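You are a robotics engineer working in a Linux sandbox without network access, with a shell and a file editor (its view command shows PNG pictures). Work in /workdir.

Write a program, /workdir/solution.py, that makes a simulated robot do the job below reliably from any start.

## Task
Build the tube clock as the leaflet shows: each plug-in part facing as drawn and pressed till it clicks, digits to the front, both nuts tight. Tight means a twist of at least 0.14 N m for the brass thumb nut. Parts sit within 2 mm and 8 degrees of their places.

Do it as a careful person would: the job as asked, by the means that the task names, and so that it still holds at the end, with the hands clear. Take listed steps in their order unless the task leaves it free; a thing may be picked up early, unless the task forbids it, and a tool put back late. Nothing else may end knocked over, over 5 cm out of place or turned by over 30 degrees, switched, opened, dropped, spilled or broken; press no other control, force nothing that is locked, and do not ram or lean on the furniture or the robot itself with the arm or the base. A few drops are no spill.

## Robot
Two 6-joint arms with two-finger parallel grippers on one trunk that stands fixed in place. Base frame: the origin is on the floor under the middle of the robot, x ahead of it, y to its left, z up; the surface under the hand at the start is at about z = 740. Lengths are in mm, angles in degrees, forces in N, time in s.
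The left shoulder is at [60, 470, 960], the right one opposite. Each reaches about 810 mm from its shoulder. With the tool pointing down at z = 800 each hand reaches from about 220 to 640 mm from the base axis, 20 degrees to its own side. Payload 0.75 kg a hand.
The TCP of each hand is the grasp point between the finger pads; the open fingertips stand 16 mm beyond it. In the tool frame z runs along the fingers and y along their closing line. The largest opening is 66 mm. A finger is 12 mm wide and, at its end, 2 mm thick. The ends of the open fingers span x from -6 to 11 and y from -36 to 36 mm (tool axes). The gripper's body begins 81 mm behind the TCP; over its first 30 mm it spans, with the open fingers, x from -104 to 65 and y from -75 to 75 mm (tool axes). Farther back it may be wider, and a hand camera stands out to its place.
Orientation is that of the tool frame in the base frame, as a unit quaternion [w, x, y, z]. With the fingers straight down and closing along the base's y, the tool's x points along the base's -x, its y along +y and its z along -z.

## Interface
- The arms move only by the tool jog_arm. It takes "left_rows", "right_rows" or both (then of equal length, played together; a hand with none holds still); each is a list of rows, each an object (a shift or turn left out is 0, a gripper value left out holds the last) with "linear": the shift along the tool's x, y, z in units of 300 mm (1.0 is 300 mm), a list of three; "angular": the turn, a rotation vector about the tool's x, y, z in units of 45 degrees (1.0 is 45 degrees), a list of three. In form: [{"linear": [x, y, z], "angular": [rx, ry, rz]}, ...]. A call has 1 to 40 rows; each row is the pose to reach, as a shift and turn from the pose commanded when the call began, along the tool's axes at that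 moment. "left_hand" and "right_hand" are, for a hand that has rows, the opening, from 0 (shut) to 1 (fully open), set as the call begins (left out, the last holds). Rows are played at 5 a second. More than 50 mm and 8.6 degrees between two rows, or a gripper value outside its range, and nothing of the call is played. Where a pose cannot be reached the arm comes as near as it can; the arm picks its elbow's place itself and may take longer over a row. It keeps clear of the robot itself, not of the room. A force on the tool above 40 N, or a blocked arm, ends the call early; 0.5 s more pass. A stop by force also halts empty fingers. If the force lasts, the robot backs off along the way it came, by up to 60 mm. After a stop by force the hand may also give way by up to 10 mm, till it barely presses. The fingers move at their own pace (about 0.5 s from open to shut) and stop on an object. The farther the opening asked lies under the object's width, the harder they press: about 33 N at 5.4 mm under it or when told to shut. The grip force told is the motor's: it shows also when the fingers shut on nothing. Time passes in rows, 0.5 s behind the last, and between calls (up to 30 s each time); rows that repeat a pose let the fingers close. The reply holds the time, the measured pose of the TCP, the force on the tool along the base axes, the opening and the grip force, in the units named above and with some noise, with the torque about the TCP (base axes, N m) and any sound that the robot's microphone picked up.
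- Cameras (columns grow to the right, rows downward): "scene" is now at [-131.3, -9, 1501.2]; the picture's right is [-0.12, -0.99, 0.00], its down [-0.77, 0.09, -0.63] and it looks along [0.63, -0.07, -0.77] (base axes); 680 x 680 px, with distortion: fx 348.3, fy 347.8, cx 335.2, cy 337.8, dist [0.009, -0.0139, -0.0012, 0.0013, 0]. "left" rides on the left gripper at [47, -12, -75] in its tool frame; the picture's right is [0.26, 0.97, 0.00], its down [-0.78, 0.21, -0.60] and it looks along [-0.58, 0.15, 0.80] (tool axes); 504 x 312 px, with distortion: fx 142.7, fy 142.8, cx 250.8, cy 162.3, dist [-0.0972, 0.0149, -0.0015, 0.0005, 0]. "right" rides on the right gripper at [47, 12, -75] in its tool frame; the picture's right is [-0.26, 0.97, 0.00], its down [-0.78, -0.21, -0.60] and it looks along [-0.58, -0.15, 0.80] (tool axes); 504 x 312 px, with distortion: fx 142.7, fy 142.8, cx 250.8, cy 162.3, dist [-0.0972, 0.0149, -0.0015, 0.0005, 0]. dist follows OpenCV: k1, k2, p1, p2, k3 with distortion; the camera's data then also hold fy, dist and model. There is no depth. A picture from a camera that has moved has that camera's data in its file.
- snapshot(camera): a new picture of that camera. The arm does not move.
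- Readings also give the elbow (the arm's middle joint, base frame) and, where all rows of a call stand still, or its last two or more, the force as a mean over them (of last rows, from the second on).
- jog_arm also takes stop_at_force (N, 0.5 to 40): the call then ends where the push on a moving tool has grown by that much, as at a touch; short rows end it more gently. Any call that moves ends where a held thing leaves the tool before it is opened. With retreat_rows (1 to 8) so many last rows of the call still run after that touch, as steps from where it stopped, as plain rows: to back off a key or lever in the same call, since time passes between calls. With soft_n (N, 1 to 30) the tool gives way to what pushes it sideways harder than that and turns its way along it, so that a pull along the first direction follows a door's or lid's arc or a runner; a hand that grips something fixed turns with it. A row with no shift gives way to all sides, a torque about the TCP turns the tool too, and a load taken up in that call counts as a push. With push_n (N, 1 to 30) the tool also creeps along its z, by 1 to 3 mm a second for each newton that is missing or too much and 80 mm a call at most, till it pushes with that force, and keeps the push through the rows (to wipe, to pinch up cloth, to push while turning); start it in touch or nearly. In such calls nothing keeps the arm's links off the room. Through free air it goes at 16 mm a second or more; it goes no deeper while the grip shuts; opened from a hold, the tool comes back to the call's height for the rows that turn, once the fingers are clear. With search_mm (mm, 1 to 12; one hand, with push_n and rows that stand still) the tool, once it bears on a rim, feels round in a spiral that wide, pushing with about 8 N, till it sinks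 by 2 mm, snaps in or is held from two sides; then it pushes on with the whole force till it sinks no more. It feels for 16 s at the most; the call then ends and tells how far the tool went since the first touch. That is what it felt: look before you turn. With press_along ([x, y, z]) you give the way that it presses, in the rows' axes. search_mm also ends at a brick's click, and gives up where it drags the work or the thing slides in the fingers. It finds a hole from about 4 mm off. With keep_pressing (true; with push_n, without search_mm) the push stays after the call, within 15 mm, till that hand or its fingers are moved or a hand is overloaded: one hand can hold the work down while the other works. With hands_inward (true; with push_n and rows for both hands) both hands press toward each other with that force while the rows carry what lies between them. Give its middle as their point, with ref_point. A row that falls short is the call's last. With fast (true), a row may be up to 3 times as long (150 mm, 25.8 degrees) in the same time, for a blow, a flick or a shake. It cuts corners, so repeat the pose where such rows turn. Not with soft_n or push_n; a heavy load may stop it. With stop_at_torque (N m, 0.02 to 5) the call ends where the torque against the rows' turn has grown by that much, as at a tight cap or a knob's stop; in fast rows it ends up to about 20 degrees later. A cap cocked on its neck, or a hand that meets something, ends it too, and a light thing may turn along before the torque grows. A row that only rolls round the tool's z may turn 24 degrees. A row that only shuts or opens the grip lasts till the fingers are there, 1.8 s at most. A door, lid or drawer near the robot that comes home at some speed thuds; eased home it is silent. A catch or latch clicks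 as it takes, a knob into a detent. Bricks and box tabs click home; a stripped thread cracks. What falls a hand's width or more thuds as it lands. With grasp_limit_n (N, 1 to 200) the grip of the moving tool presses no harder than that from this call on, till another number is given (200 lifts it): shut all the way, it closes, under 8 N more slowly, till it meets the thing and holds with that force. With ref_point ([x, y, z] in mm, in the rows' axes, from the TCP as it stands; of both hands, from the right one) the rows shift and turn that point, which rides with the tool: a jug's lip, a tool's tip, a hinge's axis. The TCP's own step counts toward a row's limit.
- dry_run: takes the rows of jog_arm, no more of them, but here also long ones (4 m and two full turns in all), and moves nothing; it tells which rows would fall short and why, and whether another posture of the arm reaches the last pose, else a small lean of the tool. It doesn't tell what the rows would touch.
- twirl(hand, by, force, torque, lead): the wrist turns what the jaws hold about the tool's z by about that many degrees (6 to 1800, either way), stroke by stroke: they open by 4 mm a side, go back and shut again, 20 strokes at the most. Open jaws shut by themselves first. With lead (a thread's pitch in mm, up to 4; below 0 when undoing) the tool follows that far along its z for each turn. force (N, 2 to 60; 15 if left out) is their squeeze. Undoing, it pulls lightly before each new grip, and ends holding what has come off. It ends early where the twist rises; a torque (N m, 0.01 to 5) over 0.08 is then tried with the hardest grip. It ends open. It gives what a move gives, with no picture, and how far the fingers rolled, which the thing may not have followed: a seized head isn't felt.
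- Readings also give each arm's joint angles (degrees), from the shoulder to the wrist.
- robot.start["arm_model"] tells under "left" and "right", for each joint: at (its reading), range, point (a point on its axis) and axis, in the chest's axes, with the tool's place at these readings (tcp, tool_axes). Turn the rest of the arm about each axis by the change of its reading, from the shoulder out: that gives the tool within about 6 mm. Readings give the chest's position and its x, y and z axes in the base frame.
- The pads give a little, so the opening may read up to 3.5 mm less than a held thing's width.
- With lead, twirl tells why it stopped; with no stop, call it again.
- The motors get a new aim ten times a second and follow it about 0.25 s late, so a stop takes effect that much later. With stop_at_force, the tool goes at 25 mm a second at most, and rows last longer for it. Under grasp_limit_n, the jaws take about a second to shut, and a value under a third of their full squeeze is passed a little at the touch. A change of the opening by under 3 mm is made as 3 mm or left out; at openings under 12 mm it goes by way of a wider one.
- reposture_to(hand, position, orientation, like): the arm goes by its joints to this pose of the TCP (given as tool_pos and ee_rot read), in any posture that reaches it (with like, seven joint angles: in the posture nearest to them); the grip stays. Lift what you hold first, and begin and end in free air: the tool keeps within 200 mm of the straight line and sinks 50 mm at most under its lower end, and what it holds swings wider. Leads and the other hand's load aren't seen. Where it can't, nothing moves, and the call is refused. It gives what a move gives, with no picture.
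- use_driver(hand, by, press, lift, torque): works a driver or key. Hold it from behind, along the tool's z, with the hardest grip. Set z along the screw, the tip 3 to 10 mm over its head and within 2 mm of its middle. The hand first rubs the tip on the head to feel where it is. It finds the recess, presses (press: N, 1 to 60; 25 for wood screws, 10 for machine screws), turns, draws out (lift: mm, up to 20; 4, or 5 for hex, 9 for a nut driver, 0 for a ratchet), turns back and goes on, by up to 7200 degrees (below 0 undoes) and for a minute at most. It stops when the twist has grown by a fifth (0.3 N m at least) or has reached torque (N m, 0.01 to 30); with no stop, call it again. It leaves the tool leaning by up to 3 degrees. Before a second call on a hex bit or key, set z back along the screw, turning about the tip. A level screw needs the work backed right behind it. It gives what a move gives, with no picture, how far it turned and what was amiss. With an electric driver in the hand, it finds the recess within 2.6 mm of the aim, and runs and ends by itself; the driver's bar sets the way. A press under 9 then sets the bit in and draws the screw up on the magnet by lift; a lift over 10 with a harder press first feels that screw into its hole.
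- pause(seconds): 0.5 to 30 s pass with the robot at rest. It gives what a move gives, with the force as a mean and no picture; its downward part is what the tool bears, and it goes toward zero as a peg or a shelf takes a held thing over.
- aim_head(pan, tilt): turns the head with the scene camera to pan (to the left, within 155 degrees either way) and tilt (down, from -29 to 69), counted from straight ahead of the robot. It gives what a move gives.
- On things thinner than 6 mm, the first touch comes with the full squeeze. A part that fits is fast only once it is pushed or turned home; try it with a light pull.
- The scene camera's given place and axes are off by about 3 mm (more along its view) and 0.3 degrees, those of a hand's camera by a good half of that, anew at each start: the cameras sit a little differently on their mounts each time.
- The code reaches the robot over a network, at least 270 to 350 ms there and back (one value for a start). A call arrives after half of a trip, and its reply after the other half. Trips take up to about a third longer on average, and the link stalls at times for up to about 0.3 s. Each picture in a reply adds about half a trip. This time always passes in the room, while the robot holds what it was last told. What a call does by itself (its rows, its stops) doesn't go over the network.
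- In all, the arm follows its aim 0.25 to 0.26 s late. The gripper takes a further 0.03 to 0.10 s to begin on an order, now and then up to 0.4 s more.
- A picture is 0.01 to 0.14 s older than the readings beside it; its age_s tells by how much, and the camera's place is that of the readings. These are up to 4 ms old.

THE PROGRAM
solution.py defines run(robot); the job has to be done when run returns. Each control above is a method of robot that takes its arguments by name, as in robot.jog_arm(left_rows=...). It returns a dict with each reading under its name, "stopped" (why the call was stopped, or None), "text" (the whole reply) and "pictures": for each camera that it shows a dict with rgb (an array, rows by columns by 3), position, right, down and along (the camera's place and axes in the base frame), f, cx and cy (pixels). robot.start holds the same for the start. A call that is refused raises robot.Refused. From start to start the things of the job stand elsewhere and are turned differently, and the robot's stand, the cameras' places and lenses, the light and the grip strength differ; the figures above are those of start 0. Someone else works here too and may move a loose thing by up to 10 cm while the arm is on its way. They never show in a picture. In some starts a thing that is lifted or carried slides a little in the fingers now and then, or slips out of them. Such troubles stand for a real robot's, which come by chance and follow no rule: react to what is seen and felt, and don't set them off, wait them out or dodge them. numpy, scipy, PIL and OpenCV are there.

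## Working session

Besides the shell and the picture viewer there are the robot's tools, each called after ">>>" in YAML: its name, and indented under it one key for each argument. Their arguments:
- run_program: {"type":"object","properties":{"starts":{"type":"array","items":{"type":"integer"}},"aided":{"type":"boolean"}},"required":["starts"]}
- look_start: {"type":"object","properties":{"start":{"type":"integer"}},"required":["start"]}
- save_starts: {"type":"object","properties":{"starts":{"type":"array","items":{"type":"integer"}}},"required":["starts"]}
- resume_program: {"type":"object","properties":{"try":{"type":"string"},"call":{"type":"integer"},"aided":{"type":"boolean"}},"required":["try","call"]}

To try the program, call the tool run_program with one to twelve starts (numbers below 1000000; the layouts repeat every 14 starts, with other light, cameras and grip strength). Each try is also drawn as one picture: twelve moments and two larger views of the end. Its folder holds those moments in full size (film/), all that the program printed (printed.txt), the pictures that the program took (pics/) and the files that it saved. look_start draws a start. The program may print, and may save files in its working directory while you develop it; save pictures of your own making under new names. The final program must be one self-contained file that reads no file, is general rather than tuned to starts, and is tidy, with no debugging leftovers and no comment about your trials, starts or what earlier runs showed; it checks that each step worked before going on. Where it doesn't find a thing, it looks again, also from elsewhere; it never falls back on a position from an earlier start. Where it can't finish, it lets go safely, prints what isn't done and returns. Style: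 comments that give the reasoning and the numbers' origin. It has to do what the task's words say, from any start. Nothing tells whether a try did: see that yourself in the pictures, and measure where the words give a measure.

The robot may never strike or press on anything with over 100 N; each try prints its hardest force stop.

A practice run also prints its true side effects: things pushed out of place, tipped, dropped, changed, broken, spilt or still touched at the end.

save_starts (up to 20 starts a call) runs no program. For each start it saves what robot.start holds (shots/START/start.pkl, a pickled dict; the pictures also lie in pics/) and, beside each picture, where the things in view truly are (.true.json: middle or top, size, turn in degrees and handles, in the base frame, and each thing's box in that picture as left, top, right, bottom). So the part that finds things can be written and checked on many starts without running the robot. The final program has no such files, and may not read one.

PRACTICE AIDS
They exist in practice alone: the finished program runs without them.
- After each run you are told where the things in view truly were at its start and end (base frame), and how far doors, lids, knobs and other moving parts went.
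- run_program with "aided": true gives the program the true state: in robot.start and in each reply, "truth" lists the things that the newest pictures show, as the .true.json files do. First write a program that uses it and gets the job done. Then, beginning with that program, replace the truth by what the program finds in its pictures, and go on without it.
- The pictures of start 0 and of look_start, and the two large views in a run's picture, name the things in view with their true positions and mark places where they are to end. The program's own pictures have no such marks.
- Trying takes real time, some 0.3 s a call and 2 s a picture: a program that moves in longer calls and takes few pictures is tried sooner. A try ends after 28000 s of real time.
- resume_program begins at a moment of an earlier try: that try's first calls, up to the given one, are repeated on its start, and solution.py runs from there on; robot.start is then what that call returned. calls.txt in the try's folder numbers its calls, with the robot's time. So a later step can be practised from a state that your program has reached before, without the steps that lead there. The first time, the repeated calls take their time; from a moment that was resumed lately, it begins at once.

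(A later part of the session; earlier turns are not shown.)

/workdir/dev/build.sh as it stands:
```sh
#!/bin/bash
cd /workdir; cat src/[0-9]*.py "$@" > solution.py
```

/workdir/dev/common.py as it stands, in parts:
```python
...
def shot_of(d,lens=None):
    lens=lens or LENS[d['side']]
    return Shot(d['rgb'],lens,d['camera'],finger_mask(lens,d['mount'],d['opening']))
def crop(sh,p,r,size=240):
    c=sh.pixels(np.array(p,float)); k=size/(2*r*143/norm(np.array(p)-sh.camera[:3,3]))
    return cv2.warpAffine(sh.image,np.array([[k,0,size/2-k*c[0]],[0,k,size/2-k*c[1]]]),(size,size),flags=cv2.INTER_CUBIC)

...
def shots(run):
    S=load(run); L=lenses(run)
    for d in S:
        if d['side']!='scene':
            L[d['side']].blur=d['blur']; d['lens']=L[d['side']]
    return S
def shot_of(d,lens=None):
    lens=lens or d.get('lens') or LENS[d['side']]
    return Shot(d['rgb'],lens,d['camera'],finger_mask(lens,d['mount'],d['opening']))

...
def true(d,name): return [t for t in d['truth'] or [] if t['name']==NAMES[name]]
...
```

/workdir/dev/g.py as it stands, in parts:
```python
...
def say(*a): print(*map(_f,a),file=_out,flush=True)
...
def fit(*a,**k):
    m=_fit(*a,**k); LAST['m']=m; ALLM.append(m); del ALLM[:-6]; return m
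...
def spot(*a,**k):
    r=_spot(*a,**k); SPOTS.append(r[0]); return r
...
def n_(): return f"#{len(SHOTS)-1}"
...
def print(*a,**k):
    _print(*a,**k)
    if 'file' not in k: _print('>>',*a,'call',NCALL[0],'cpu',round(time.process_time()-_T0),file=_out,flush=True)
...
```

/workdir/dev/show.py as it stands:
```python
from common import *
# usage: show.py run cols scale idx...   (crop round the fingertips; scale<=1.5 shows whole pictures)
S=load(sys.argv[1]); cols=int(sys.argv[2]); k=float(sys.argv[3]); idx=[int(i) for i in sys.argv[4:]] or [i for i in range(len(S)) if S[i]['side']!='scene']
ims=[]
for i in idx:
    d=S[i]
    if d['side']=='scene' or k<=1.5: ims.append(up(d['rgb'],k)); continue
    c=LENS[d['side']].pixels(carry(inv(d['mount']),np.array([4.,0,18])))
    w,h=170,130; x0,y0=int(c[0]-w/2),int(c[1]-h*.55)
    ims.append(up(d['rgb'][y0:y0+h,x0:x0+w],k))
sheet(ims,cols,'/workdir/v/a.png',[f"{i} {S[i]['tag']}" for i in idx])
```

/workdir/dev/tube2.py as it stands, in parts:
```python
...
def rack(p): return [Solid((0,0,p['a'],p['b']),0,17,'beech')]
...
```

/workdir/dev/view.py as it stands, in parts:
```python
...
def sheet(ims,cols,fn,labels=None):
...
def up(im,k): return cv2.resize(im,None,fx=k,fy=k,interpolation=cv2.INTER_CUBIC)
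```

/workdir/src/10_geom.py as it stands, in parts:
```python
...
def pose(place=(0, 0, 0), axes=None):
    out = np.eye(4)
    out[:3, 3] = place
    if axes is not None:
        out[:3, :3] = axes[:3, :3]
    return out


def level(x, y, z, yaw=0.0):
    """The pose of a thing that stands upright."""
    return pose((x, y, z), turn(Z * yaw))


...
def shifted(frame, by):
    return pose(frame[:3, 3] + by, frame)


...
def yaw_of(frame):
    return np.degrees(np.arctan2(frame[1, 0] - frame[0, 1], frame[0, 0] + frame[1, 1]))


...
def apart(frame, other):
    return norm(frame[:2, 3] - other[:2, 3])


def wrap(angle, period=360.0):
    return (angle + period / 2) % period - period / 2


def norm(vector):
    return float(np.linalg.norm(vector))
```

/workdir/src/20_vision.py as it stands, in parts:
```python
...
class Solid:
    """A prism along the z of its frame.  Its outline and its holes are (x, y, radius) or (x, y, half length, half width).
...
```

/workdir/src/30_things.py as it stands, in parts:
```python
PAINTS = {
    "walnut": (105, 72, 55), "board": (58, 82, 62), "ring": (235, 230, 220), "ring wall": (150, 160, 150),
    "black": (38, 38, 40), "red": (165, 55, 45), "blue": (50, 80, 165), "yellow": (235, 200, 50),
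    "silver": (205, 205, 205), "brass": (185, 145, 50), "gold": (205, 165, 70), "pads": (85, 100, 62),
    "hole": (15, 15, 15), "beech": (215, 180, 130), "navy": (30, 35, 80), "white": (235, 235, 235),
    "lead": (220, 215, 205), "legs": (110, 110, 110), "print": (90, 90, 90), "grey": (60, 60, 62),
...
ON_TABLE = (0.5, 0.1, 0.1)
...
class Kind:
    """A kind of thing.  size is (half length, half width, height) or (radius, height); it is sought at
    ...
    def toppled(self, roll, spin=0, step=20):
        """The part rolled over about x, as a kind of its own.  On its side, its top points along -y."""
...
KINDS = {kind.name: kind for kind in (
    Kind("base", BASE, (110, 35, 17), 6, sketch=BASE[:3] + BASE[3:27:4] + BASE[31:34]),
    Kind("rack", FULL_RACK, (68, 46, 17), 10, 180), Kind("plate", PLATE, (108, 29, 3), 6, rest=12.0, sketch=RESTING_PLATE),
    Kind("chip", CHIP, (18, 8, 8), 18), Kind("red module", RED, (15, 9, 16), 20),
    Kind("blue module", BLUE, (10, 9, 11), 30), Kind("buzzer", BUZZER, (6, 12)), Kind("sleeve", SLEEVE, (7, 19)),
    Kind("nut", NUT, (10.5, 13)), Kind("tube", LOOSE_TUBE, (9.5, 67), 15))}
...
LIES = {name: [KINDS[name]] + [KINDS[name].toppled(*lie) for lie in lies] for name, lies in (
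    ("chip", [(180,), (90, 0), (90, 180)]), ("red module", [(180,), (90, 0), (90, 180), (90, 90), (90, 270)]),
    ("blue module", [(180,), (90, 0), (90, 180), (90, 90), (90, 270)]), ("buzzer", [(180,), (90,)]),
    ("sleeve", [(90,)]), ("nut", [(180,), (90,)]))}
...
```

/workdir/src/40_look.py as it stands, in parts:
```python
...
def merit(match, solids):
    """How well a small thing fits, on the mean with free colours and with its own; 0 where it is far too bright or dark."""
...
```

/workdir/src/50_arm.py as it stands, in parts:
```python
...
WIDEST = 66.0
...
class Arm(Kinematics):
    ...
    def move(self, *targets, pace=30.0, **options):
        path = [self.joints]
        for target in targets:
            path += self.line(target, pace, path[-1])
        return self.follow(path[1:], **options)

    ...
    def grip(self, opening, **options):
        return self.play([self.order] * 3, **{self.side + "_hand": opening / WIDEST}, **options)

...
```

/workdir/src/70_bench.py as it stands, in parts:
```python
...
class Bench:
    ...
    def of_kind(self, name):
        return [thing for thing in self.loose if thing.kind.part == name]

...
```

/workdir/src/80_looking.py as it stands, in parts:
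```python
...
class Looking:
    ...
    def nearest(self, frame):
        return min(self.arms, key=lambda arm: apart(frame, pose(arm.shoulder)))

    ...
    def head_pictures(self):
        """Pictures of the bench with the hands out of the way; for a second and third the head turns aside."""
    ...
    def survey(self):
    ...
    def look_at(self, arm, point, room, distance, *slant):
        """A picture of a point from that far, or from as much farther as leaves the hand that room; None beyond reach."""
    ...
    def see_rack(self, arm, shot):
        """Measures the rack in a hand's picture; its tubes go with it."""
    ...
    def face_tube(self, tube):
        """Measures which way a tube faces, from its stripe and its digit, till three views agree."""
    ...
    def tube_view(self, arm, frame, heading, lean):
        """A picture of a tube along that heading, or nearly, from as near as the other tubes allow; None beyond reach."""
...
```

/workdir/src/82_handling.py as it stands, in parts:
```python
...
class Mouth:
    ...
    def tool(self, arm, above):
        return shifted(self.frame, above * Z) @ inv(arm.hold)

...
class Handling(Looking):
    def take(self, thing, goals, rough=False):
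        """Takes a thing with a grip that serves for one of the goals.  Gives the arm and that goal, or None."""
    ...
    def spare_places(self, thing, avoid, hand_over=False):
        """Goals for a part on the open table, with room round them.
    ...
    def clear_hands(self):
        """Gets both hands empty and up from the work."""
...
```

>>> resume_program:
  try: "057_start43"
  call: 118
  aided: true

```text
start 43: the program ran to its end; ended at 860 s after 200 calls; force stops 0; side effects: none; picture: runs/058_start43/film.png
truly, at the start (base frame, mm): clock base middle [426.0, -153.0, 764.0], turned 174.0 degrees; gold cover plate middle [624.0, 43.0, 753.0], turned -94.0 degrees; black sleeve middle [566.0, -166.0, 749.0], turned 168.0 degrees; black sleeve middle [315.0, -241.0, 749.0], turned -10.0 degrees; controller chip middle [606.0, -303.0, 744.0], turned 158.0 degrees; red power module middle [535.0, -29.0, 748.0], turned 82.0 degrees; blue timer module middle [738.0, -293.0, 746.0], turned 67.0 degrees; round buzzer middle [463.0, -72.0, 746.0], turned -28.0 degrees; brass thumb nut middle [582.0, -234.0, 746.0], turned 48.0 degrees; brass thumb nut middle [655.0, -287.0, 746.0], turned 168.0 degrees; digit tube middle [412.0, 138.0, 778.0], turned -70.0 degrees; digit tube middle [422.0, 93.0, 778.0], turned -92.0 degrees; digit tube middle [432.0, 48.0, 778.0], turned -53.0 degrees; digit tube middle [463.0, 149.0, 778.0], turned -83.0 degrees; digit tube middle [473.0, 104.0, 778.0], turned -66.0 degrees; digit tube middle [483.0, 59.0, 778.0], turned -106.0 degrees
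truly, at the end (base frame, mm): clock base middle [301.0, -18.0, 764.0], turned -90.0 degrees; gold cover plate middle [624.0, 43.0, 753.0], turned -94.0 degrees; black sleeve middle [566.0, -166.0, 749.0], turned 168.0 degrees; black sleeve middle [315.0, -241.0, 749.0], turned -10.0 degrees; controller chip middle [606.0, -303.0, 744.0], turned 158.0 degrees; red power module middle [535.0, -29.0, 748.0], turned 82.0 degrees; blue timer module middle [738.0, -293.0, 746.0], turned 67.0 degrees; round buzzer middle [463.0, -72.0, 746.0], turned -28.0 degrees; brass thumb nut middle [582.0, -234.0, 746.0], turned 48.0 degrees; brass thumb nut middle [655.0, -287.0, 746.0], turned 168.0 degrees; digit tube middle [502.0, -118.0, 750.0], turned -68.0 degrees; digit tube middle [423.0, 93.0, 778.0], turned -92.0 degrees; digit tube middle [432.0, 48.0, 778.0], turned -53.0 degrees; digit tube middle [463.0, 149.0, 778.0], turned -82.0 degrees; digit tube middle [473.0, 104.0, 778.0], turned -65.0 degrees; digit tube middle [483.0, 59.0, 778.0], turned -106.0 degrees
Trouble no tube lies there
Trouble the fallen tube is not where it was
Trouble the fallen tube is not where it was
Trouble the fallen tube is not where it was
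FAILED
```

```bash
cd /workdir/runs/058_start43; cut -c1-230 out.txt
```

```text
survey #0 base err [-0.6 1.1 0.0] 0.4 slee [-0.7 1.3 -0.0]|slee [-0.6 1.8 0.0]|nut [-1.2 -1.1 0.0]|red  [1.4 1.1 0.0] -2.0|nut [1.0 1.9 0.0]|chip [1.2 -0.8 -0.0] 4.0|blue [4.2 0.7 -0.5] -97.0|buzz [1.1 0.4 0.0]|plat [0.7 1.2 0.0] 
=== SHIFT 0
  face #4 4 views 0.92 err [-1.7 2.6 0.6] -1.0
  plan tube [411.3 140.6] -71.0 left lean -0 roll -0 w 19.0 to [390.0 200.0] leeway 32.05 39.88
   loose #5 tube 0.83 moved [-0.1 -0.8 -0.0] err [-1.7 1.8 0.6] -1.0
   loose #6 tube 0.81 moved [-0.6 0.6 -0.0] err [-2.4 2.3 0.6] -1.0
   gripped #7 0.84 moved [-0.4 0.2 0.0 0.0] tip 45.33 err [-2.0 3.0 0.6] -1.0 tilt 1
  took tube open 17.5 grip 32.8 call 144
   swing #8 [-1.4 -0.1 0.3 0.1 -1.0 0.1] tilt 0.89 err [-1.2 2.3 -0.2] -1.6
survey #9 base err [-0.6 1.1 0.0] 0.4 slee [-0.7 1.3 -0.0]|slee [-0.6 1.8 0.0]|nut [-1.2 -1.1 0.0]|red  [1.4 1.1 0.0] -2.0|nut [1.0 1.9 0.0]|chip [1.2 -0.8 -0.0] 4.0|blue [4.2 0.7 -0.5] -97.0|buzz [1.1 0.4 0.0]|tube [-0.6 1.7 0.0]
{'centre': [392.0, 198.0, 773.0], 'yaw': -58.0, 'tilt': 0, 'foot_top_z': [740.0, 807.0]} [391.4 199.7 740.0] True
=== SHIFT 1
  face #12 3 views 0.87 err [-0.4 2.8 -0.3] -0.8
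  plan tube [391.6 200.8] -58.85 left lean 10 roll 0 w 19.0 to [415.0 -25.0] leeway 28.89 11.49
   loose #13 tube 0.86 moved [-1.3 -0.8 -0.0] err [-1.7 2.0 -0.3] -0.8
   loose #14 tube 0.79 moved [-0.1 0.0 0.0] err [-1.8 2.0 -0.3] -0.8
   gripped #15 0.71 moved [-0.1 0.2 0.0 -0.0] tip 45.04 err [-1.5 2.1 -0.3] 0.2 tilt 1
  took tube open 17.2 grip 33.6 call 177
   swing #16 [-1.4 0.3 0.3 -0.2 -0.9 0.3] tilt 1.17 err [0.7 2.1 -0.7] -0.4 tilt 1
survey #17 base err [-0.6 1.1 0.0] 0.4 slee [-0.7 1.3 -0.0]|slee [-0.6 1.8 0.0]|nut [-1.2 -1.1 0.0]|red  [1.4 1.1 0.0] -2.0|nut [1.0 1.9 0.0]|chip [1.2 -0.8 -0.0] 4.0|blue [4.2 0.7 -0.5] -97.0|buzz [1.1 0.4 0.0]|tube [0.5 2.2 0.0]
{'centre': [415.0, -28.0, 773.0], 'yaw': -60.0, 'tilt': 0, 'foot_top_z': [740.0, 807.0]} [415.5 -25.8 740.0] True
=== SHIFT 2
  face #20 3 views 0.88 err [-0.8 1.9 -0.1] -0.5
  plan tube [414.2 -26.1] -60.48 right lean -0 roll -0 w 19.0 to [415.0 -75.0] leeway 13.91 22.62
   loose #21 tube 0.91 moved [0.7 -0.0 0.0] err [-0.1 1.8 -0.1] -0.5
   loose #22 tube 0.89 moved [0.3 -0.2 0.0] err [0.3 1.7 -0.1] -0.5
   gripped #23 0.73 moved [0.4 0.2 0.0 0.0] tip 44.95 err [-0.7 1.2 -0.1] -0.5 tilt 1
  took tube open 17.6 grip 33.5 call 209
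   swing #24 [-0.8 -0.1 0.1 -0.0 -0.6 0.2] tilt 0.87 err [-0.3 1.3 0.1] -1.2 tilt 1
survey #25 base err [-0.6 1.1 0.0] 0.4 slee [-0.7 1.3 -0.0]|slee [-0.6 1.8 0.0]|nut [-1.2 -1.1 0.0]|red  [1.4 1.1 0.0] -2.0|nut [1.0 1.9 0.0]|chip [1.2 -0.8 -0.0] 4.0|blue [4.2 0.7 -0.5] -97.0|tube [-0.4 1.7 0.0] -0.7|plat [0.7 1.
{'centre': [415.0, -77.0, 773.0], 'yaw': -59.0, 'tilt': 0, 'foot_top_z': [740.0, 807.0]} [414.6 -75.3 740.0] True
=== DROP 0
  face #28 3 views 0.87 err [-0.9 1.8 -0.3] -0.2
  plan tube [414.1 -75.2] -59.21 right lean -0 roll -0 w 19.0 to [440.0 -125.0] leeway 22.74 26.09
   loose #29 tube 0.87 moved [-0.1 -0.1 0.0] err [-1.0 1.7 -0.3] -0.2
   loose #30 tube 0.85 moved [0.3 0.1 0.0] err [-0.7 1.8 -0.3] -0.2
   gripped #31 0.72 moved [0.2 -0.0 -0.0 0.0] tip 44.06 err [-0.9 1.7 -0.3] -0.2 tilt 1
  took tube open 17.2 grip 33.0 call 244
== recover call 248 last shot #31 last scores 0.85 0.72

survey #32 base err [-0.6 1.1 0.0] 0.4 slee [-0.7 1.3 -0.0]|slee [-0.6 1.8 0.0]|nut [-1.2 -1.1 0.0]|red  [1.4 1.1 0.0] -2.0|nut [1.0 1.9 0.0]|chip [1.2 -0.8 -0.0] 4.0|blue [4.2 0.7 -0.5] -97.0|buzz [460.3 -71.0]|plat [0.7 1.2 0.0]
{'centre': [433.0, -130.0, 750.0], 'yaw': -43.0, 'tilt': 90, 'foot_top_z': [738.0, 761.0]}
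  lies #35 
>> Trouble no tube lies there call 262 cpu 56
== recover call 262 last shot #35 last scores 0.39 0.33 0.32 0.34
 line 2768, in main  line 2312, in check_lie  line 2218, in stand_up  line 2690, in _ex2  line 1849, in examine
survey #36 base err [-0.6 1.1 0.0] 0.4 slee [-0.7 1.3 -0.0]|slee [-0.6 1.8 0.0]|nut [-1.2 -1.1 0.0]|red  [1.4 1.1 0.0] -2.0|nut [1.0 1.9 0.0]|chip [1.2 -0.8 -0.0] 4.0|blue [4.2 0.7 -0.5] -97.0|buzz [-2.7 1.0 -0.0]|plat [0.8 1.2 0.
{'centre': [502.0, -118.0, 750.0], 'yaw': -68.0, 'tilt': 90, 'foot_top_z': [737.0, 762.0]}
  examined #39 fallen tube [544.8 -100.3] err [42.8 17.7] tilt 90 z [737.0, 762.0]
  lies #39 
  plan fallen tube [544.8 -100.3] 112.05 none
  plan fallen tube [544.8 -100.3] 112.05 right lean 15 roll 0 w 19.0 to [465.0 -175.0] leeway 11.5 22.17
>> Trouble the fallen tube is not where it was call 279 cpu 79
== recover call 279 last shot #40 last scores 0.40 0.61 0.69
 line 2225, in stand_up  line 2206, in shift  line 2023, in take  line 2043, in approach  line 1830, in see_loose
survey #41 base err [-0.6 1.1 0.0] 0.4 slee [-0.7 1.3 -0.0]|slee [-0.6 1.8 0.0]|nut [-1.2 -1.1 0.0]|red  [1.4 1.1 0.0] -2.0|nut [1.0 1.9 0.0]|chip [1.2 -0.8 -0.0] 4.0|blue [4.2 0.7 -0.5] -97.0|buzz [-2.7 1.0 -0.0]|plat [0.7 1.2 0.
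{'centre': [502.0, -118.0, 750.0], 'yaw': -68.0, 'tilt': 90, 'foot_top_z': [737.0, 762.0]}
  examined #44 fallen tube [545.3 -99.9] err [43.3 18.1] tilt 90 z [737.0, 762.0]
  lies #44 
  plan fallen tube [545.3 -99.9] 110.44 none
  plan fallen tube [545.3 -99.9] 110.44 right lean 15 roll 0 w 28.14 to [465.0 -175.0] leeway 11.64 23.3
>> Trouble the fallen tube is not where it was call 296 cpu 100
== recover call 296 last shot #45 last scores 0.58 0.55 0.56
 line 2225, in stand_up  line 2206, in shift  line 2023, in take  line 2043, in approach  line 1830, in see_loose
survey #46 base err [-0.6 1.1 0.0] 0.4 slee [-0.7 1.3 -0.0]|slee [-0.6 1.8 0.0]|nut [-1.2 -1.1 0.0]|red  [1.4 1.1 0.0] -2.0|nut [1.0 1.9 0.0]|chip [1.2 -0.8 -0.0] 4.0|blue [4.2 0.7 -0.5] -97.0|buzz [-2.7 1.0 -0.0]|plat [0.7 1.2 0.
{'centre': [502.0, -118.0, 750.0], 'yaw': -68.0, 'tilt': 90, 'foot_top_z': [737.0, 762.0]}
  examined #49 fallen tube [544.8 -99.4] err [42.8 18.6] tilt 90 z [737.0, 762.0]
  lies #49 
  plan fallen tube [544.8 -99.4] 113.23 none
  plan fallen tube [544.8 -99.4] 113.23 right lean 20 roll -0 w 28.14 to [465.0 -175.0] leeway 13.82 19.45
>> Trouble the fallen tube is not where it was call 313 cpu 120
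=== DROP 1
  File "solution.py", line 2739, in run   File "solution.py", line 2760, in main   File "solution.py", line 1894, in face_tube sol.Trouble: no clear view of a tube
```

```bash
cd /workdir/dev; export OMP_NUM_THREADS=1; python show.py 058_start43 3 1.2 33 34 35 37 38 39 40 45 36
```

```text
(no output)
```

View /workdir/v/a.png

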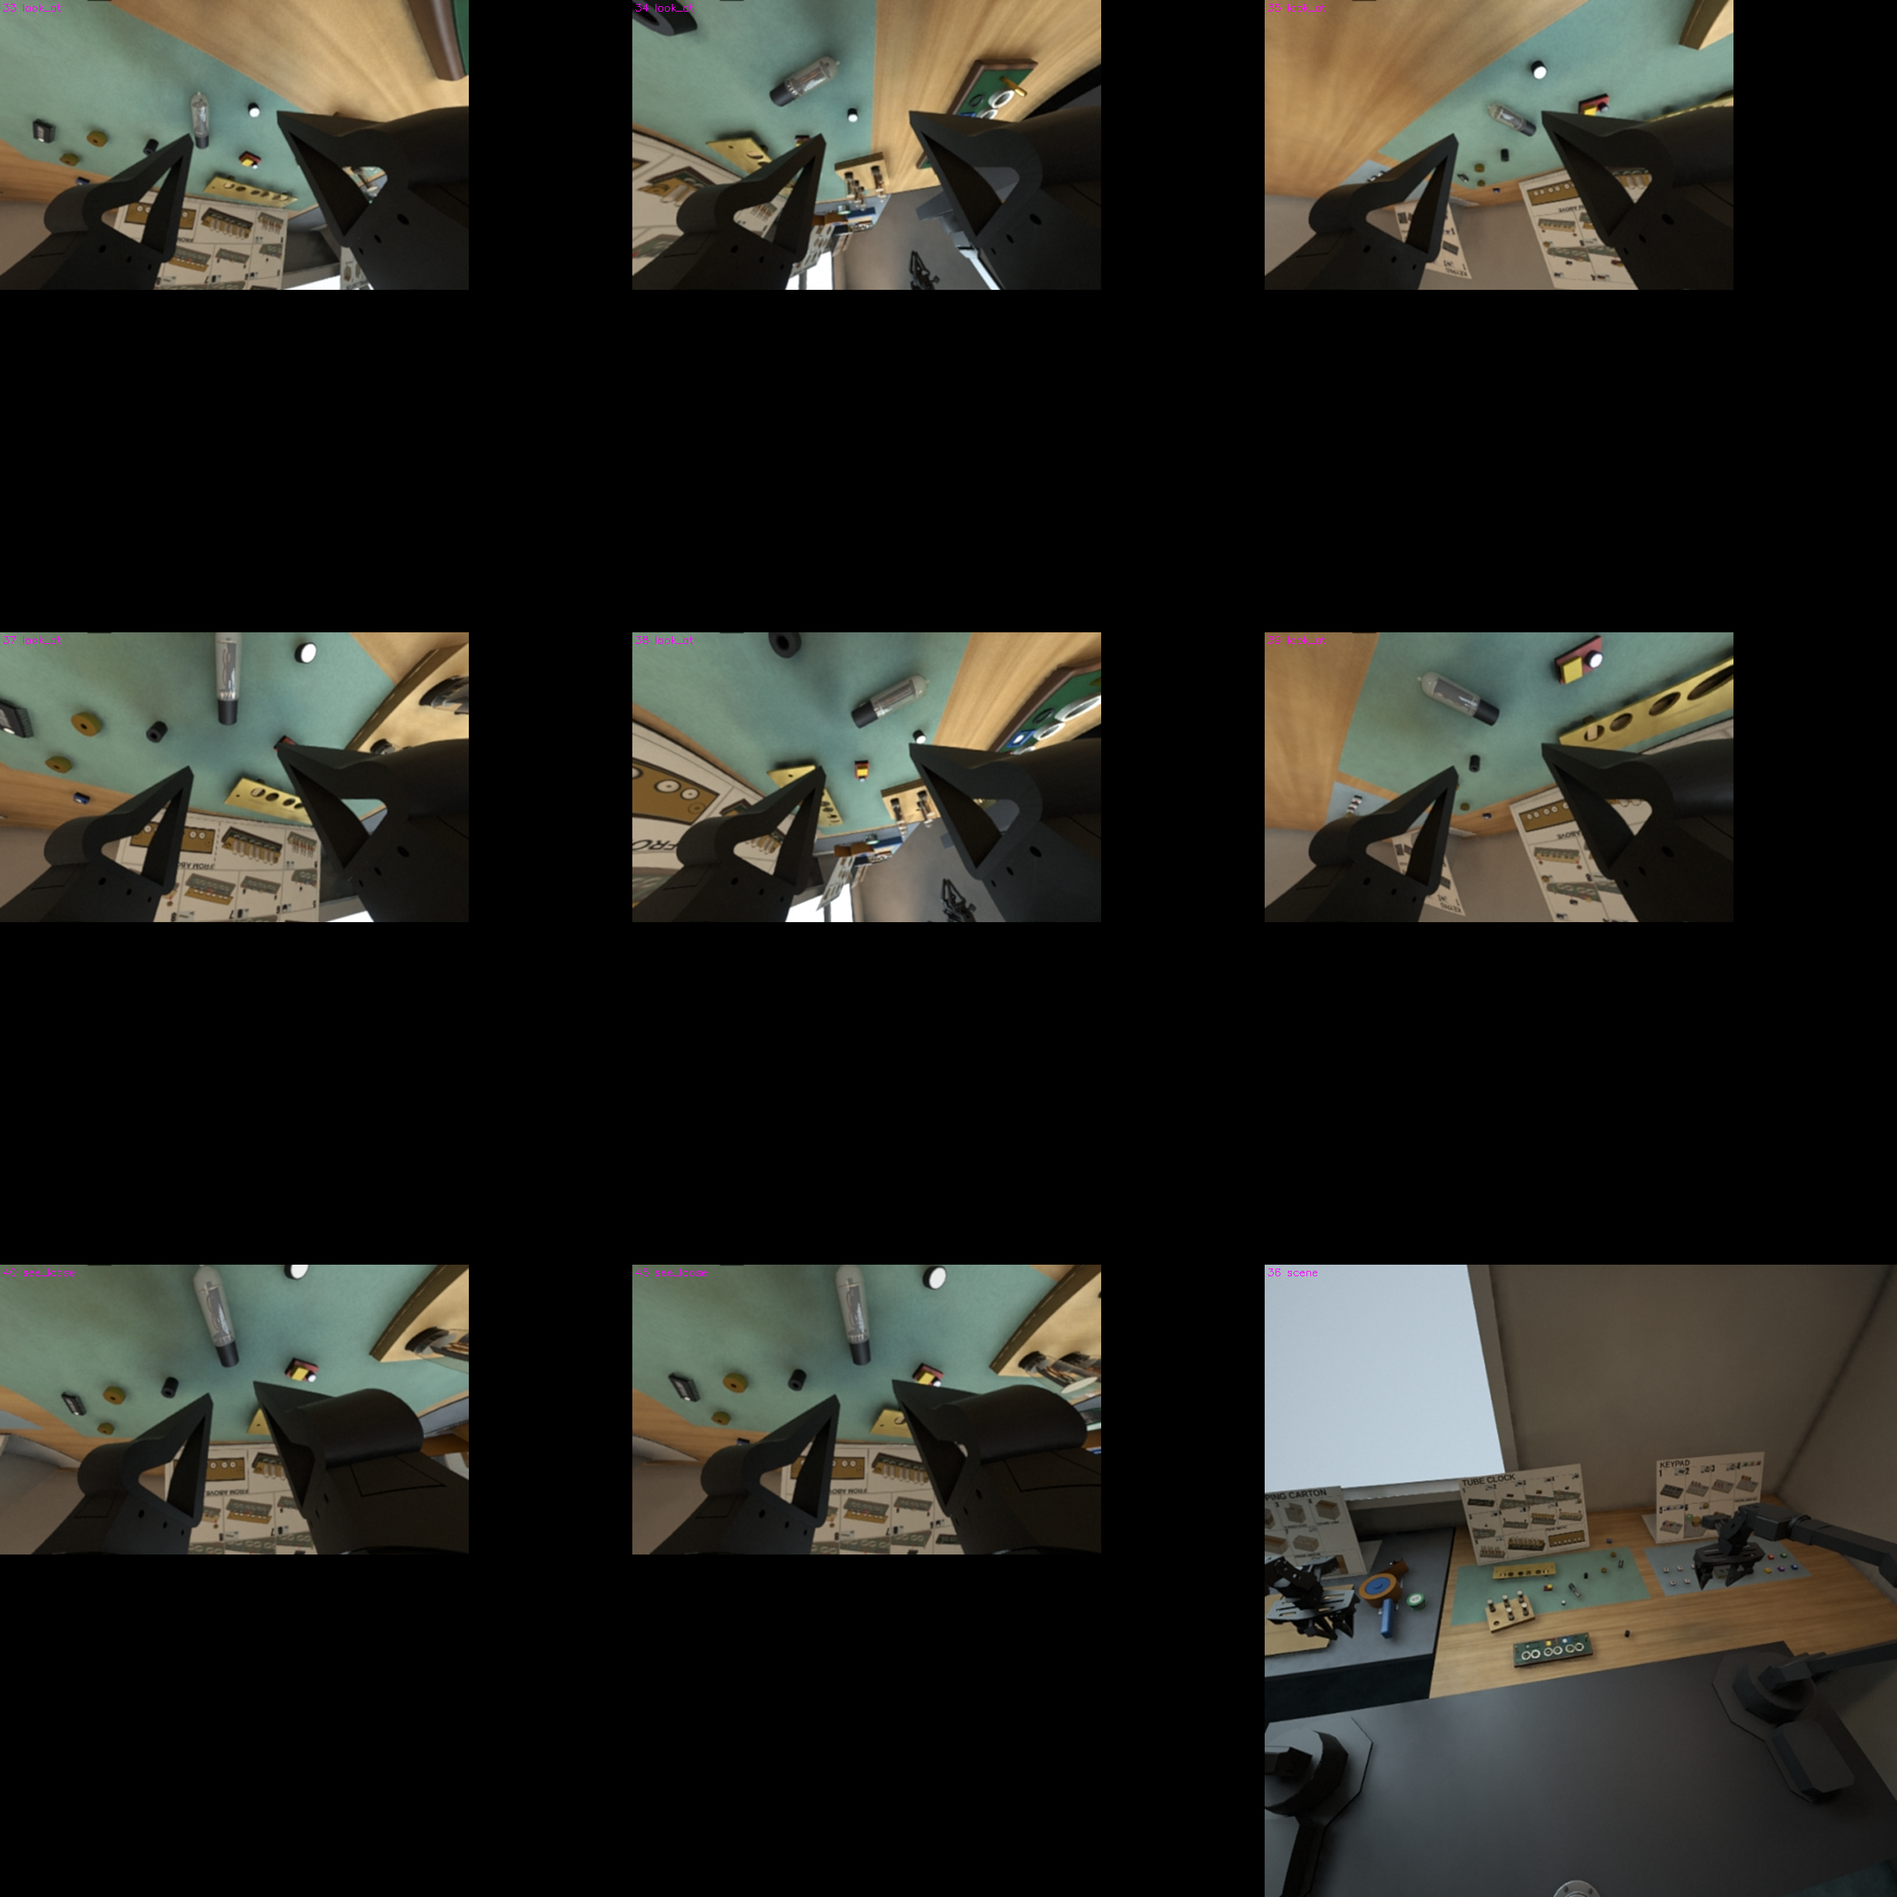

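```bash
cd /workdir/dev; export OMP_NUM_THREADS=1; cat > w5.py <<'E'
from common import *
S=shots('058_start43'); ims=[]
for i in (33,34,35,38,39,40):
    sh=shot_of(S[i]); ims.append(crop(sh,(501,-116,749),45,300))
S=shots('057_start44')
for i in (181,183,185,186,200,202):
    sh=shot_of(S[i]); ims.append(crop(sh,(539,289,765),55,300))
sheet(ims,6,'/workdir/v/a.png')
print([t for t in true(S[200],'tube') if t['tilt']>45])
E
python w5.py
```

```text
[{'name': 'digit tube', 'centre': [538.0, 287.0, 766.0], 'size': [19.0, 19.0, 67.0], 'yaw': -114.0, 'tilt': 89, 'foot_top_z': [752.0, 780.0]}]
```

View /workdir/v/a.png

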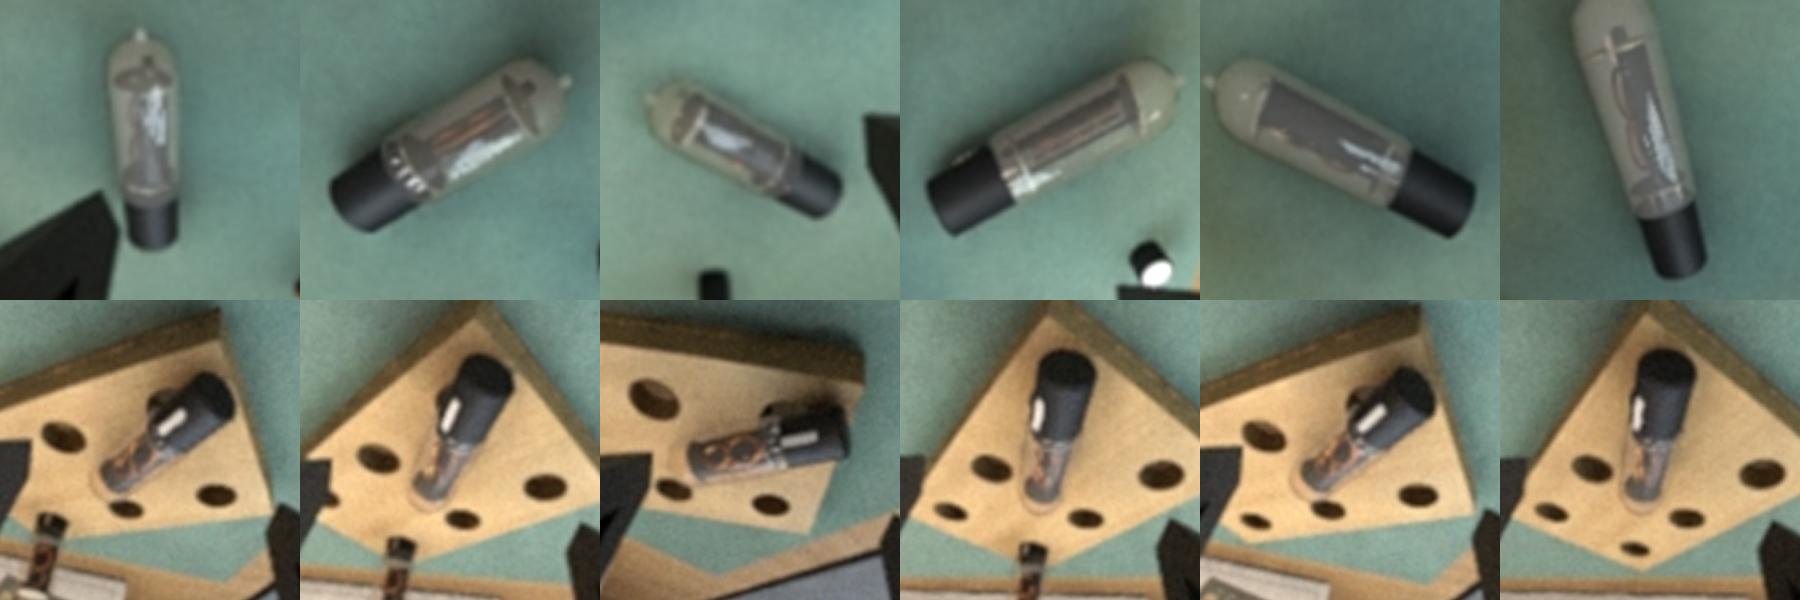

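```bash
cd /workdir/dev; export OMP_NUM_THREADS=1; cat > w6.py <<'E'
from common import *
PAINTS['smoke']=(115,105,100)
V={'old':LIES['tube'][1],
 'full':Kind("tube",[Solid((0,0,8.9),0,19.1,"black"),Solid((0,0,9.3),19.1,60,"smoke"),Solid((0,0,6.5),60,64,"smoke")],KINDS["tube"].size).toppled(90,0,12),
 'core':Kind("tube",[Solid((0,0,8.9),0,19.1,"black"),Solid((0,0,8.3),19.1,55,"smoke")],KINDS["tube"].size).toppled(90,0,12)}
def test(run,idx,F,start):
    S=shots(run)
    for i in idx:
        d=S[i]; sh=shot_of(d); s=f'{i}'
        for n,kind in V.items():
            frame=pose(start); scale=sh.lens.focus[0]/norm(frame[:3,3]-sh.camera[:3,3])
            f=[spot(sh,kind.solids,frame@level(0,0,0,y),48*scale) for y in kind.turns]
            Q={}
            for y,e in zip(kind.turns,f): Q.setdefault(round(y/90)%4,[]).append(e)
            R=[]
            for q in Q.values():
                sc,st=max(q,key=first_of); m=fit(sh,kind.solids,st,(4,4,*ON_TABLE,10),(2,1,0))
                R.append((sc,merit(m,kind.solids),apart(m.frame,F),wrap(yaw_of(m.frame)-yaw_of(F))))
            good=[r for r in R if r[2]<8 and abs(r[3])<15]; bad=[r for r in R if r not in good]
            g=max(good,key=first_of) if good else (0,0,0,0)
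            s+=f' | {n} ok spot {g[0]:.2f} merit {g[1]:.2f} ({g[2]:.1f},{g[3]:.0f}) bad {max(r[0] for r in bad):.2f} {max(r[1] for r in bad):.2f}'
        print(s,flush=True)
test('058_start43',(33,34,35,37,38,39,40,45),level(501,-116.5,740,-68),(520,-108,740))
S=shots('057_start44'); 
test('057_start44',(181,183,185,186,200,202),level(539,289,756,50),(528,290,756))
E
timeout 500 python w6.py
```

```text
33 | old ok spot 0.00 merit 0.00 (0.0,0) bad 0.91 0.67 | full ok spot 0.00 merit 0.00 (0.0,0) bad 0.90 0.00 | core ok spot 0.00 merit 0.00 (0.0,0) bad 0.91 0.70
34 | old ok spot 0.68 merit 0.68 (2.3,3) bad 0.71 0.35 | full ok spot 0.70 merit 0.50 (5.3,10) bad 0.58 0.48 | core ok spot 0.68 merit 0.47 (3.1,4) bad 0.64 0.41
35 | old ok spot 0.71 merit 0.65 (2.8,6) bad 0.72 0.58 | full ok spot 0.63 merit 0.50 (1.7,-3) bad 0.71 0.58 | core ok spot 0.60 merit 0.52 (1.6,2) bad 0.72 0.58
37 | old ok spot 0.00 merit 0.00 (0.0,0) bad 0.78 0.55 | full ok spot 0.00 merit 0.00 (0.0,0) bad 0.72 0.53 | core ok spot 0.00 merit 0.00 (0.0,0) bad 0.74 0.45
38 | old ok spot 0.00 merit 0.00 (0.0,0) bad 0.76 0.83 | full ok spot 0.78 merit 0.41 (7.2,14) bad 0.67 0.60 | core ok spot 0.78 merit 0.47 (5.9,12) bad 0.70 0.44
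39 | old ok spot 0.80 merit 0.66 (2.6,5) bad 0.79 0.75 | full ok spot 0.00 merit 0.00 (0.0,0) bad 0.76 0.72 | core ok spot 0.78 merit 0.58 (0.5,1) bad 0.71 0.74
40 | old ok spot 0.00 merit 0.00 (0.0,0) bad 0.77 0.51 | full ok spot 0.00 merit 0.00 (0.0,0) bad 0.70 0.53 | core ok spot 0.00 merit 0.00 (0.0,0) bad 0.70 0.53
45 | old ok spot 0.00 merit 0.00 (0.0,0) bad 0.78 0.52 | full ok spot 0.00 merit 0.00 (0.0,0) bad 0.72 0.54 | core ok spot 0.00 merit 0.00 (0.0,0) bad 0.74 0.53
181 | old ok spot 0.00 merit 0.00 (0.0,0) bad 0.71 0.52 | full ok spot 0.00 merit 0.00 (0.0,0) bad 0.72 0.63 | core ok spot 0.00 merit 0.00 (0.0,0) bad 0.73 0.60
183 | old ok spot 0.56 merit 0.44 (1.8,14) bad 0.72 0.32 | full ok spot 0.51 merit 0.29 (7.3,15) bad 0.68 0.33 | core ok spot 0.00 merit 0.00 (0.0,0) bad 0.73 0.44
185 | old ok spot 0.00 merit 0.00 (0.0,0) bad 0.75 0.47 | full ok spot 0.00 merit 0.00 (0.0,0) bad 0.83 0.78 | core ok spot 0.00 merit 0.00 (0.0,0) bad 0.82 0.77
186 | old ok spot 0.00 merit 0.00 (0.0,0) bad 0.73 0.35 | full ok spot 0.52 merit 0.30 (6.4,14) bad 0.68 0.16 | core ok spot 0.00 merit 0.00 (0.0,0) bad 0.73 0.40
200 | old ok spot 0.00 merit 0.00 (0.0,0) bad 0.73 0.53 | full ok spot 0.00 merit 0.00 (0.0,0) bad 0.75 0.62 | core ok spot 0.00 merit 0.00 (0.0,0) bad 0.75 0.59
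202 | old ok spot 0.00 merit 0.00 (0.0,0) bad 0.74 0.30 | full ok spot 0.52 merit 0.30 (6.7,14) bad 0.70 0.14 | core ok spot 0.00 merit 0.00 (0.0,0) bad 0.74 0.42
```

```bash
cd /workdir/dev; cat > x.py <<'E'
RESUME=('057_start43',118)
def alltubes(): return ' '.join(f"{t['centre']}/{t['tilt']}" for t in TRUTH.get('last') or [] if t['name']=='digit tube')
def main(job):
    b=job.bench; job.survey(); say(alltubes())
    for k,(h,aside) in enumerate(((15,0),(45,0),(60,8),(0,0),(60,30),(30,0))):
        thing=min(b.of_kind('tube'),key=lambda t:(not t.racked,t.frame[0,3]))
        say('=== DROP',k,thing.frame[:3,3])
        try:
            arm=job.nearest(thing.frame); arm.grip(WIDEST); job.see_rack(arm,job.tube_view(arm,thing.frame,0,30))
            job.face_tube(thing)
            arm,goal=job.take(thing,job.spare_places(thing,b.base),rough=True)
            arm.move(shifted(arm.tool,(-aside*.6,-aside*.8,h)))
            arm.grip(24); arm.held=None; arm.move(arm.tool@pose(-50*Z))
            arm.grip(WIDEST)
            for sl in ((0,10,0),(60,20,70),(-60,20,-70)): job.look_at(arm,b.rack[:3,3],15,160,*sl)
            say(n_(),alltubes()); next(job.head_pictures()); say(n_(),alltubes())
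        except Trouble as t:
            print('Trouble',t); job.clear_hands()
            if thing in b.loose: b.loose.remove(thing)
E
cd ..; dev/build.sh dev/g.py dev/x.py
```

```text
(no output)
```

>>> resume_program:
  try: "057_start43"
  call: 118
  aided: true

```text
start 43: the program ran to its end; ended at 653 s after 161 calls; force stops 0; side effects: none; picture: runs/059_start43/film.png
truly, at the start (base frame, mm): clock base middle [426.0, -153.0, 764.0], turned 174.0 degrees; gold cover plate middle [624.0, 43.0, 753.0], turned -94.0 degrees; black sleeve middle [566.0, -166.0, 749.0], turned 168.0 degrees; black sleeve middle [315.0, -241.0, 749.0], turned -10.0 degrees; controller chip middle [606.0, -303.0, 744.0], turned 158.0 degrees; red power module middle [535.0, -29.0, 748.0], turned 82.0 degrees; blue timer module middle [738.0, -293.0, 746.0], turned 67.0 degrees; round buzzer middle [463.0, -72.0, 746.0], turned -28.0 degrees; brass thumb nut middle [582.0, -234.0, 746.0], turned 48.0 degrees; brass thumb nut middle [655.0, -287.0, 746.0], turned 168.0 degrees; digit tube middle [412.0, 138.0, 778.0], turned -70.0 degrees; digit tube middle [422.0, 93.0, 778.0], turned -92.0 degrees; digit tube middle [432.0, 48.0, 778.0], turned -53.0 degrees; digit tube middle [463.0, 149.0, 778.0], turned -83.0 degrees; digit tube middle [473.0, 104.0, 778.0], turned -66.0 degrees; digit tube middle [483.0, 59.0, 778.0], turned -106.0 degrees
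truly, at the end (base frame, mm): clock base middle [301.0, -18.0, 764.0], turned -90.0 degrees; gold cover plate middle [624.0, 43.0, 753.0], turned -94.0 degrees; black sleeve middle [566.0, -166.0, 749.0], turned 168.0 degrees; black sleeve middle [315.0, -241.0, 749.0], turned -10.0 degrees; controller chip middle [606.0, -303.0, 744.0], turned 158.0 degrees; red power module middle [535.0, -29.0, 748.0], turned 82.0 degrees; blue timer module middle [738.0, -293.0, 746.0], turned 67.0 degrees; round buzzer middle [463.0, -72.0, 746.0], turned -28.0 degrees; brass thumb nut middle [582.0, -234.0, 746.0], turned 48.0 degrees; brass thumb nut middle [655.0, -287.0, 746.0], turned 168.0 degrees; digit tube middle [413.0, 136.0, 778.0], turned -65.0 degrees; digit tube middle [422.0, 91.0, 778.0], turned -89.0 degrees; digit tube middle [429.0, 37.0, 790.0], turned -52.0 degrees; digit tube middle [463.0, 148.0, 778.0], turned -82.0 degrees; digit tube middle [474.0, 103.0, 778.0], turned -65.0 degrees; digit tube middle [484.0, 58.0, 778.0], turned -105.0 degrees
Trouble the rack is not where it was
Trouble the rack is not where it was
Trouble the rack is not where it was
```

```bash
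cd /workdir/runs/059*; grep -v "loose\|gripped\|plan" out.txt | cut -c1-260
```

```text
survey #0 base err [-0.6 1.1 0.0] 0.4 slee [-0.7 1.3 -0.0]|slee [-0.6 1.8 0.0]|nut [-1.2 -1.1 0.0]|red  [1.4 1.1 0.0] -2.0|nut [1.0 1.9 0.0]|chip [1.2 -0.8 -0.0] 4.0|blue [4.2 0.7 -0.5] -97.0|buzz [1.1 0.4 0.0]|plat [0.7 1.2 0.0] 0.6 rack 
[413.0, 138.0, 778.0]/0 [423.0, 93.0, 778.0]/0 [432.0, 48.0, 778.0]/0 [463.0, 149.0, 778.0]/0 [473.0, 104.0, 778.0]/0 [483.0, 59.0, 778.0]/0
=== DROP 0 [412.7 139.3 745.0]
  face #5 4 views 0.93 err [-1.9 2.0 0.8] 0.6
  took tube open 17.5 grip 33.5 call 153
#11 [413.0, 138.0, 778.0]/0 [423.0, 93.0, 778.0]/0 [432.0, 48.0, 778.0]/0 [463.0, 149.0, 778.0]/0 [473.0, 104.0, 778.0]/0 [483.0, 59.0, 778.0]/0
#12 [413.0, 138.0, 778.0]/0 [423.0, 93.0, 778.0]/0 [432.0, 48.0, 778.0]/0 [463.0, 149.0, 778.0]/0 [473.0, 104.0, 778.0]/0 [483.0, 59.0, 778.0]/0
=== DROP 1 [420.8 95.0 745.8]
  face #16 3 views 0.9 err [-0.5 2.1 0.5] 1.0
  took tube open 17.2 grip 33.6 call 194
#22 [412.0, 138.0, 778.0]/0 [422.0, 93.0, 778.0]/0 [432.0, 48.0, 778.0]/0 [463.0, 149.0, 778.0]/0 [473.0, 104.0, 778.0]/0 [483.0, 59.0, 778.0]/0
#23 [412.0, 138.0, 778.0]/0 [422.0, 93.0, 778.0]/0 [432.0, 48.0, 778.0]/0 [463.0, 149.0, 778.0]/0 [473.0, 104.0, 778.0]/0 [483.0, 59.0, 778.0]/0
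=== DROP 2 [431.1 49.9 745.5]
  face #27 3 views 0.91 err [-0.8 2.2 0.7] -1.1
  took tube open 17.2 grip 32.8 call 236
#33 [413.0, 136.0, 778.0]/0 [422.0, 91.0, 778.0]/0 [429.0, 37.0, 790.0]/0 [463.0, 149.0, 778.0]/0 [474.0, 103.0, 778.0]/0 [484.0, 58.0, 778.0]/0
#34 [413.0, 136.0, 778.0]/0 [422.0, 91.0, 778.0]/0 [429.0, 37.0, 790.0]/0 [463.0, 149.0, 778.0]/0 [474.0, 103.0, 778.0]/0 [484.0, 58.0, 778.0]/0
=== DROP 3 [462.7 151.3 745.7]
>> Trouble the rack is not where it was call 255 cpu 18
== recover call 255 last shot #35 last scores 0.76 0.82 0.46
>", line 88, in _run_code bot_link.py", line 74, in <module>  line 2739, in run  line 2753, in main  line 1799, in see_rack
=== DROP 4 [472.4 106.3 745.7]
>> Trouble the rack is not where it was call 261 cpu 19
== recover call 261 last shot #36 last scores 0.76 0.82 0.46 0.49
>", line 88, in _run_code bot_link.py", line 74, in <module>  line 2739, in run  line 2753, in main  line 1799, in see_rack
=== DROP 5 [482.0 61.4 745.7]
   rack #37 0.51 1.0  z 0.36
   rack #38 0.52 1.0  z 0.5
   rack #39 0.52 1.0  z 0.56
>> Trouble the rack is not where it was call 277 cpu 23
== recover call 277 last shot #40 last scores 0.86 0.86 0.86 0.43
bot_link.py", line 74, in <module>  line 2739, in run  line 2754, in main  line 1876, in face_tube  line 1799, in see_rack
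```

```bash
cd /workdir/dev; export OMP_NUM_THREADS=1; python - <<'E'
from common import *
S=shots('059_start43'); 
sheet([up(S[i]['rgb'][:200,90:410],1.6) for i in (9,10,11,20,21,22,31,32,33)],3,'/workdir/v/a.png')
E
```

```text
(no output)
```

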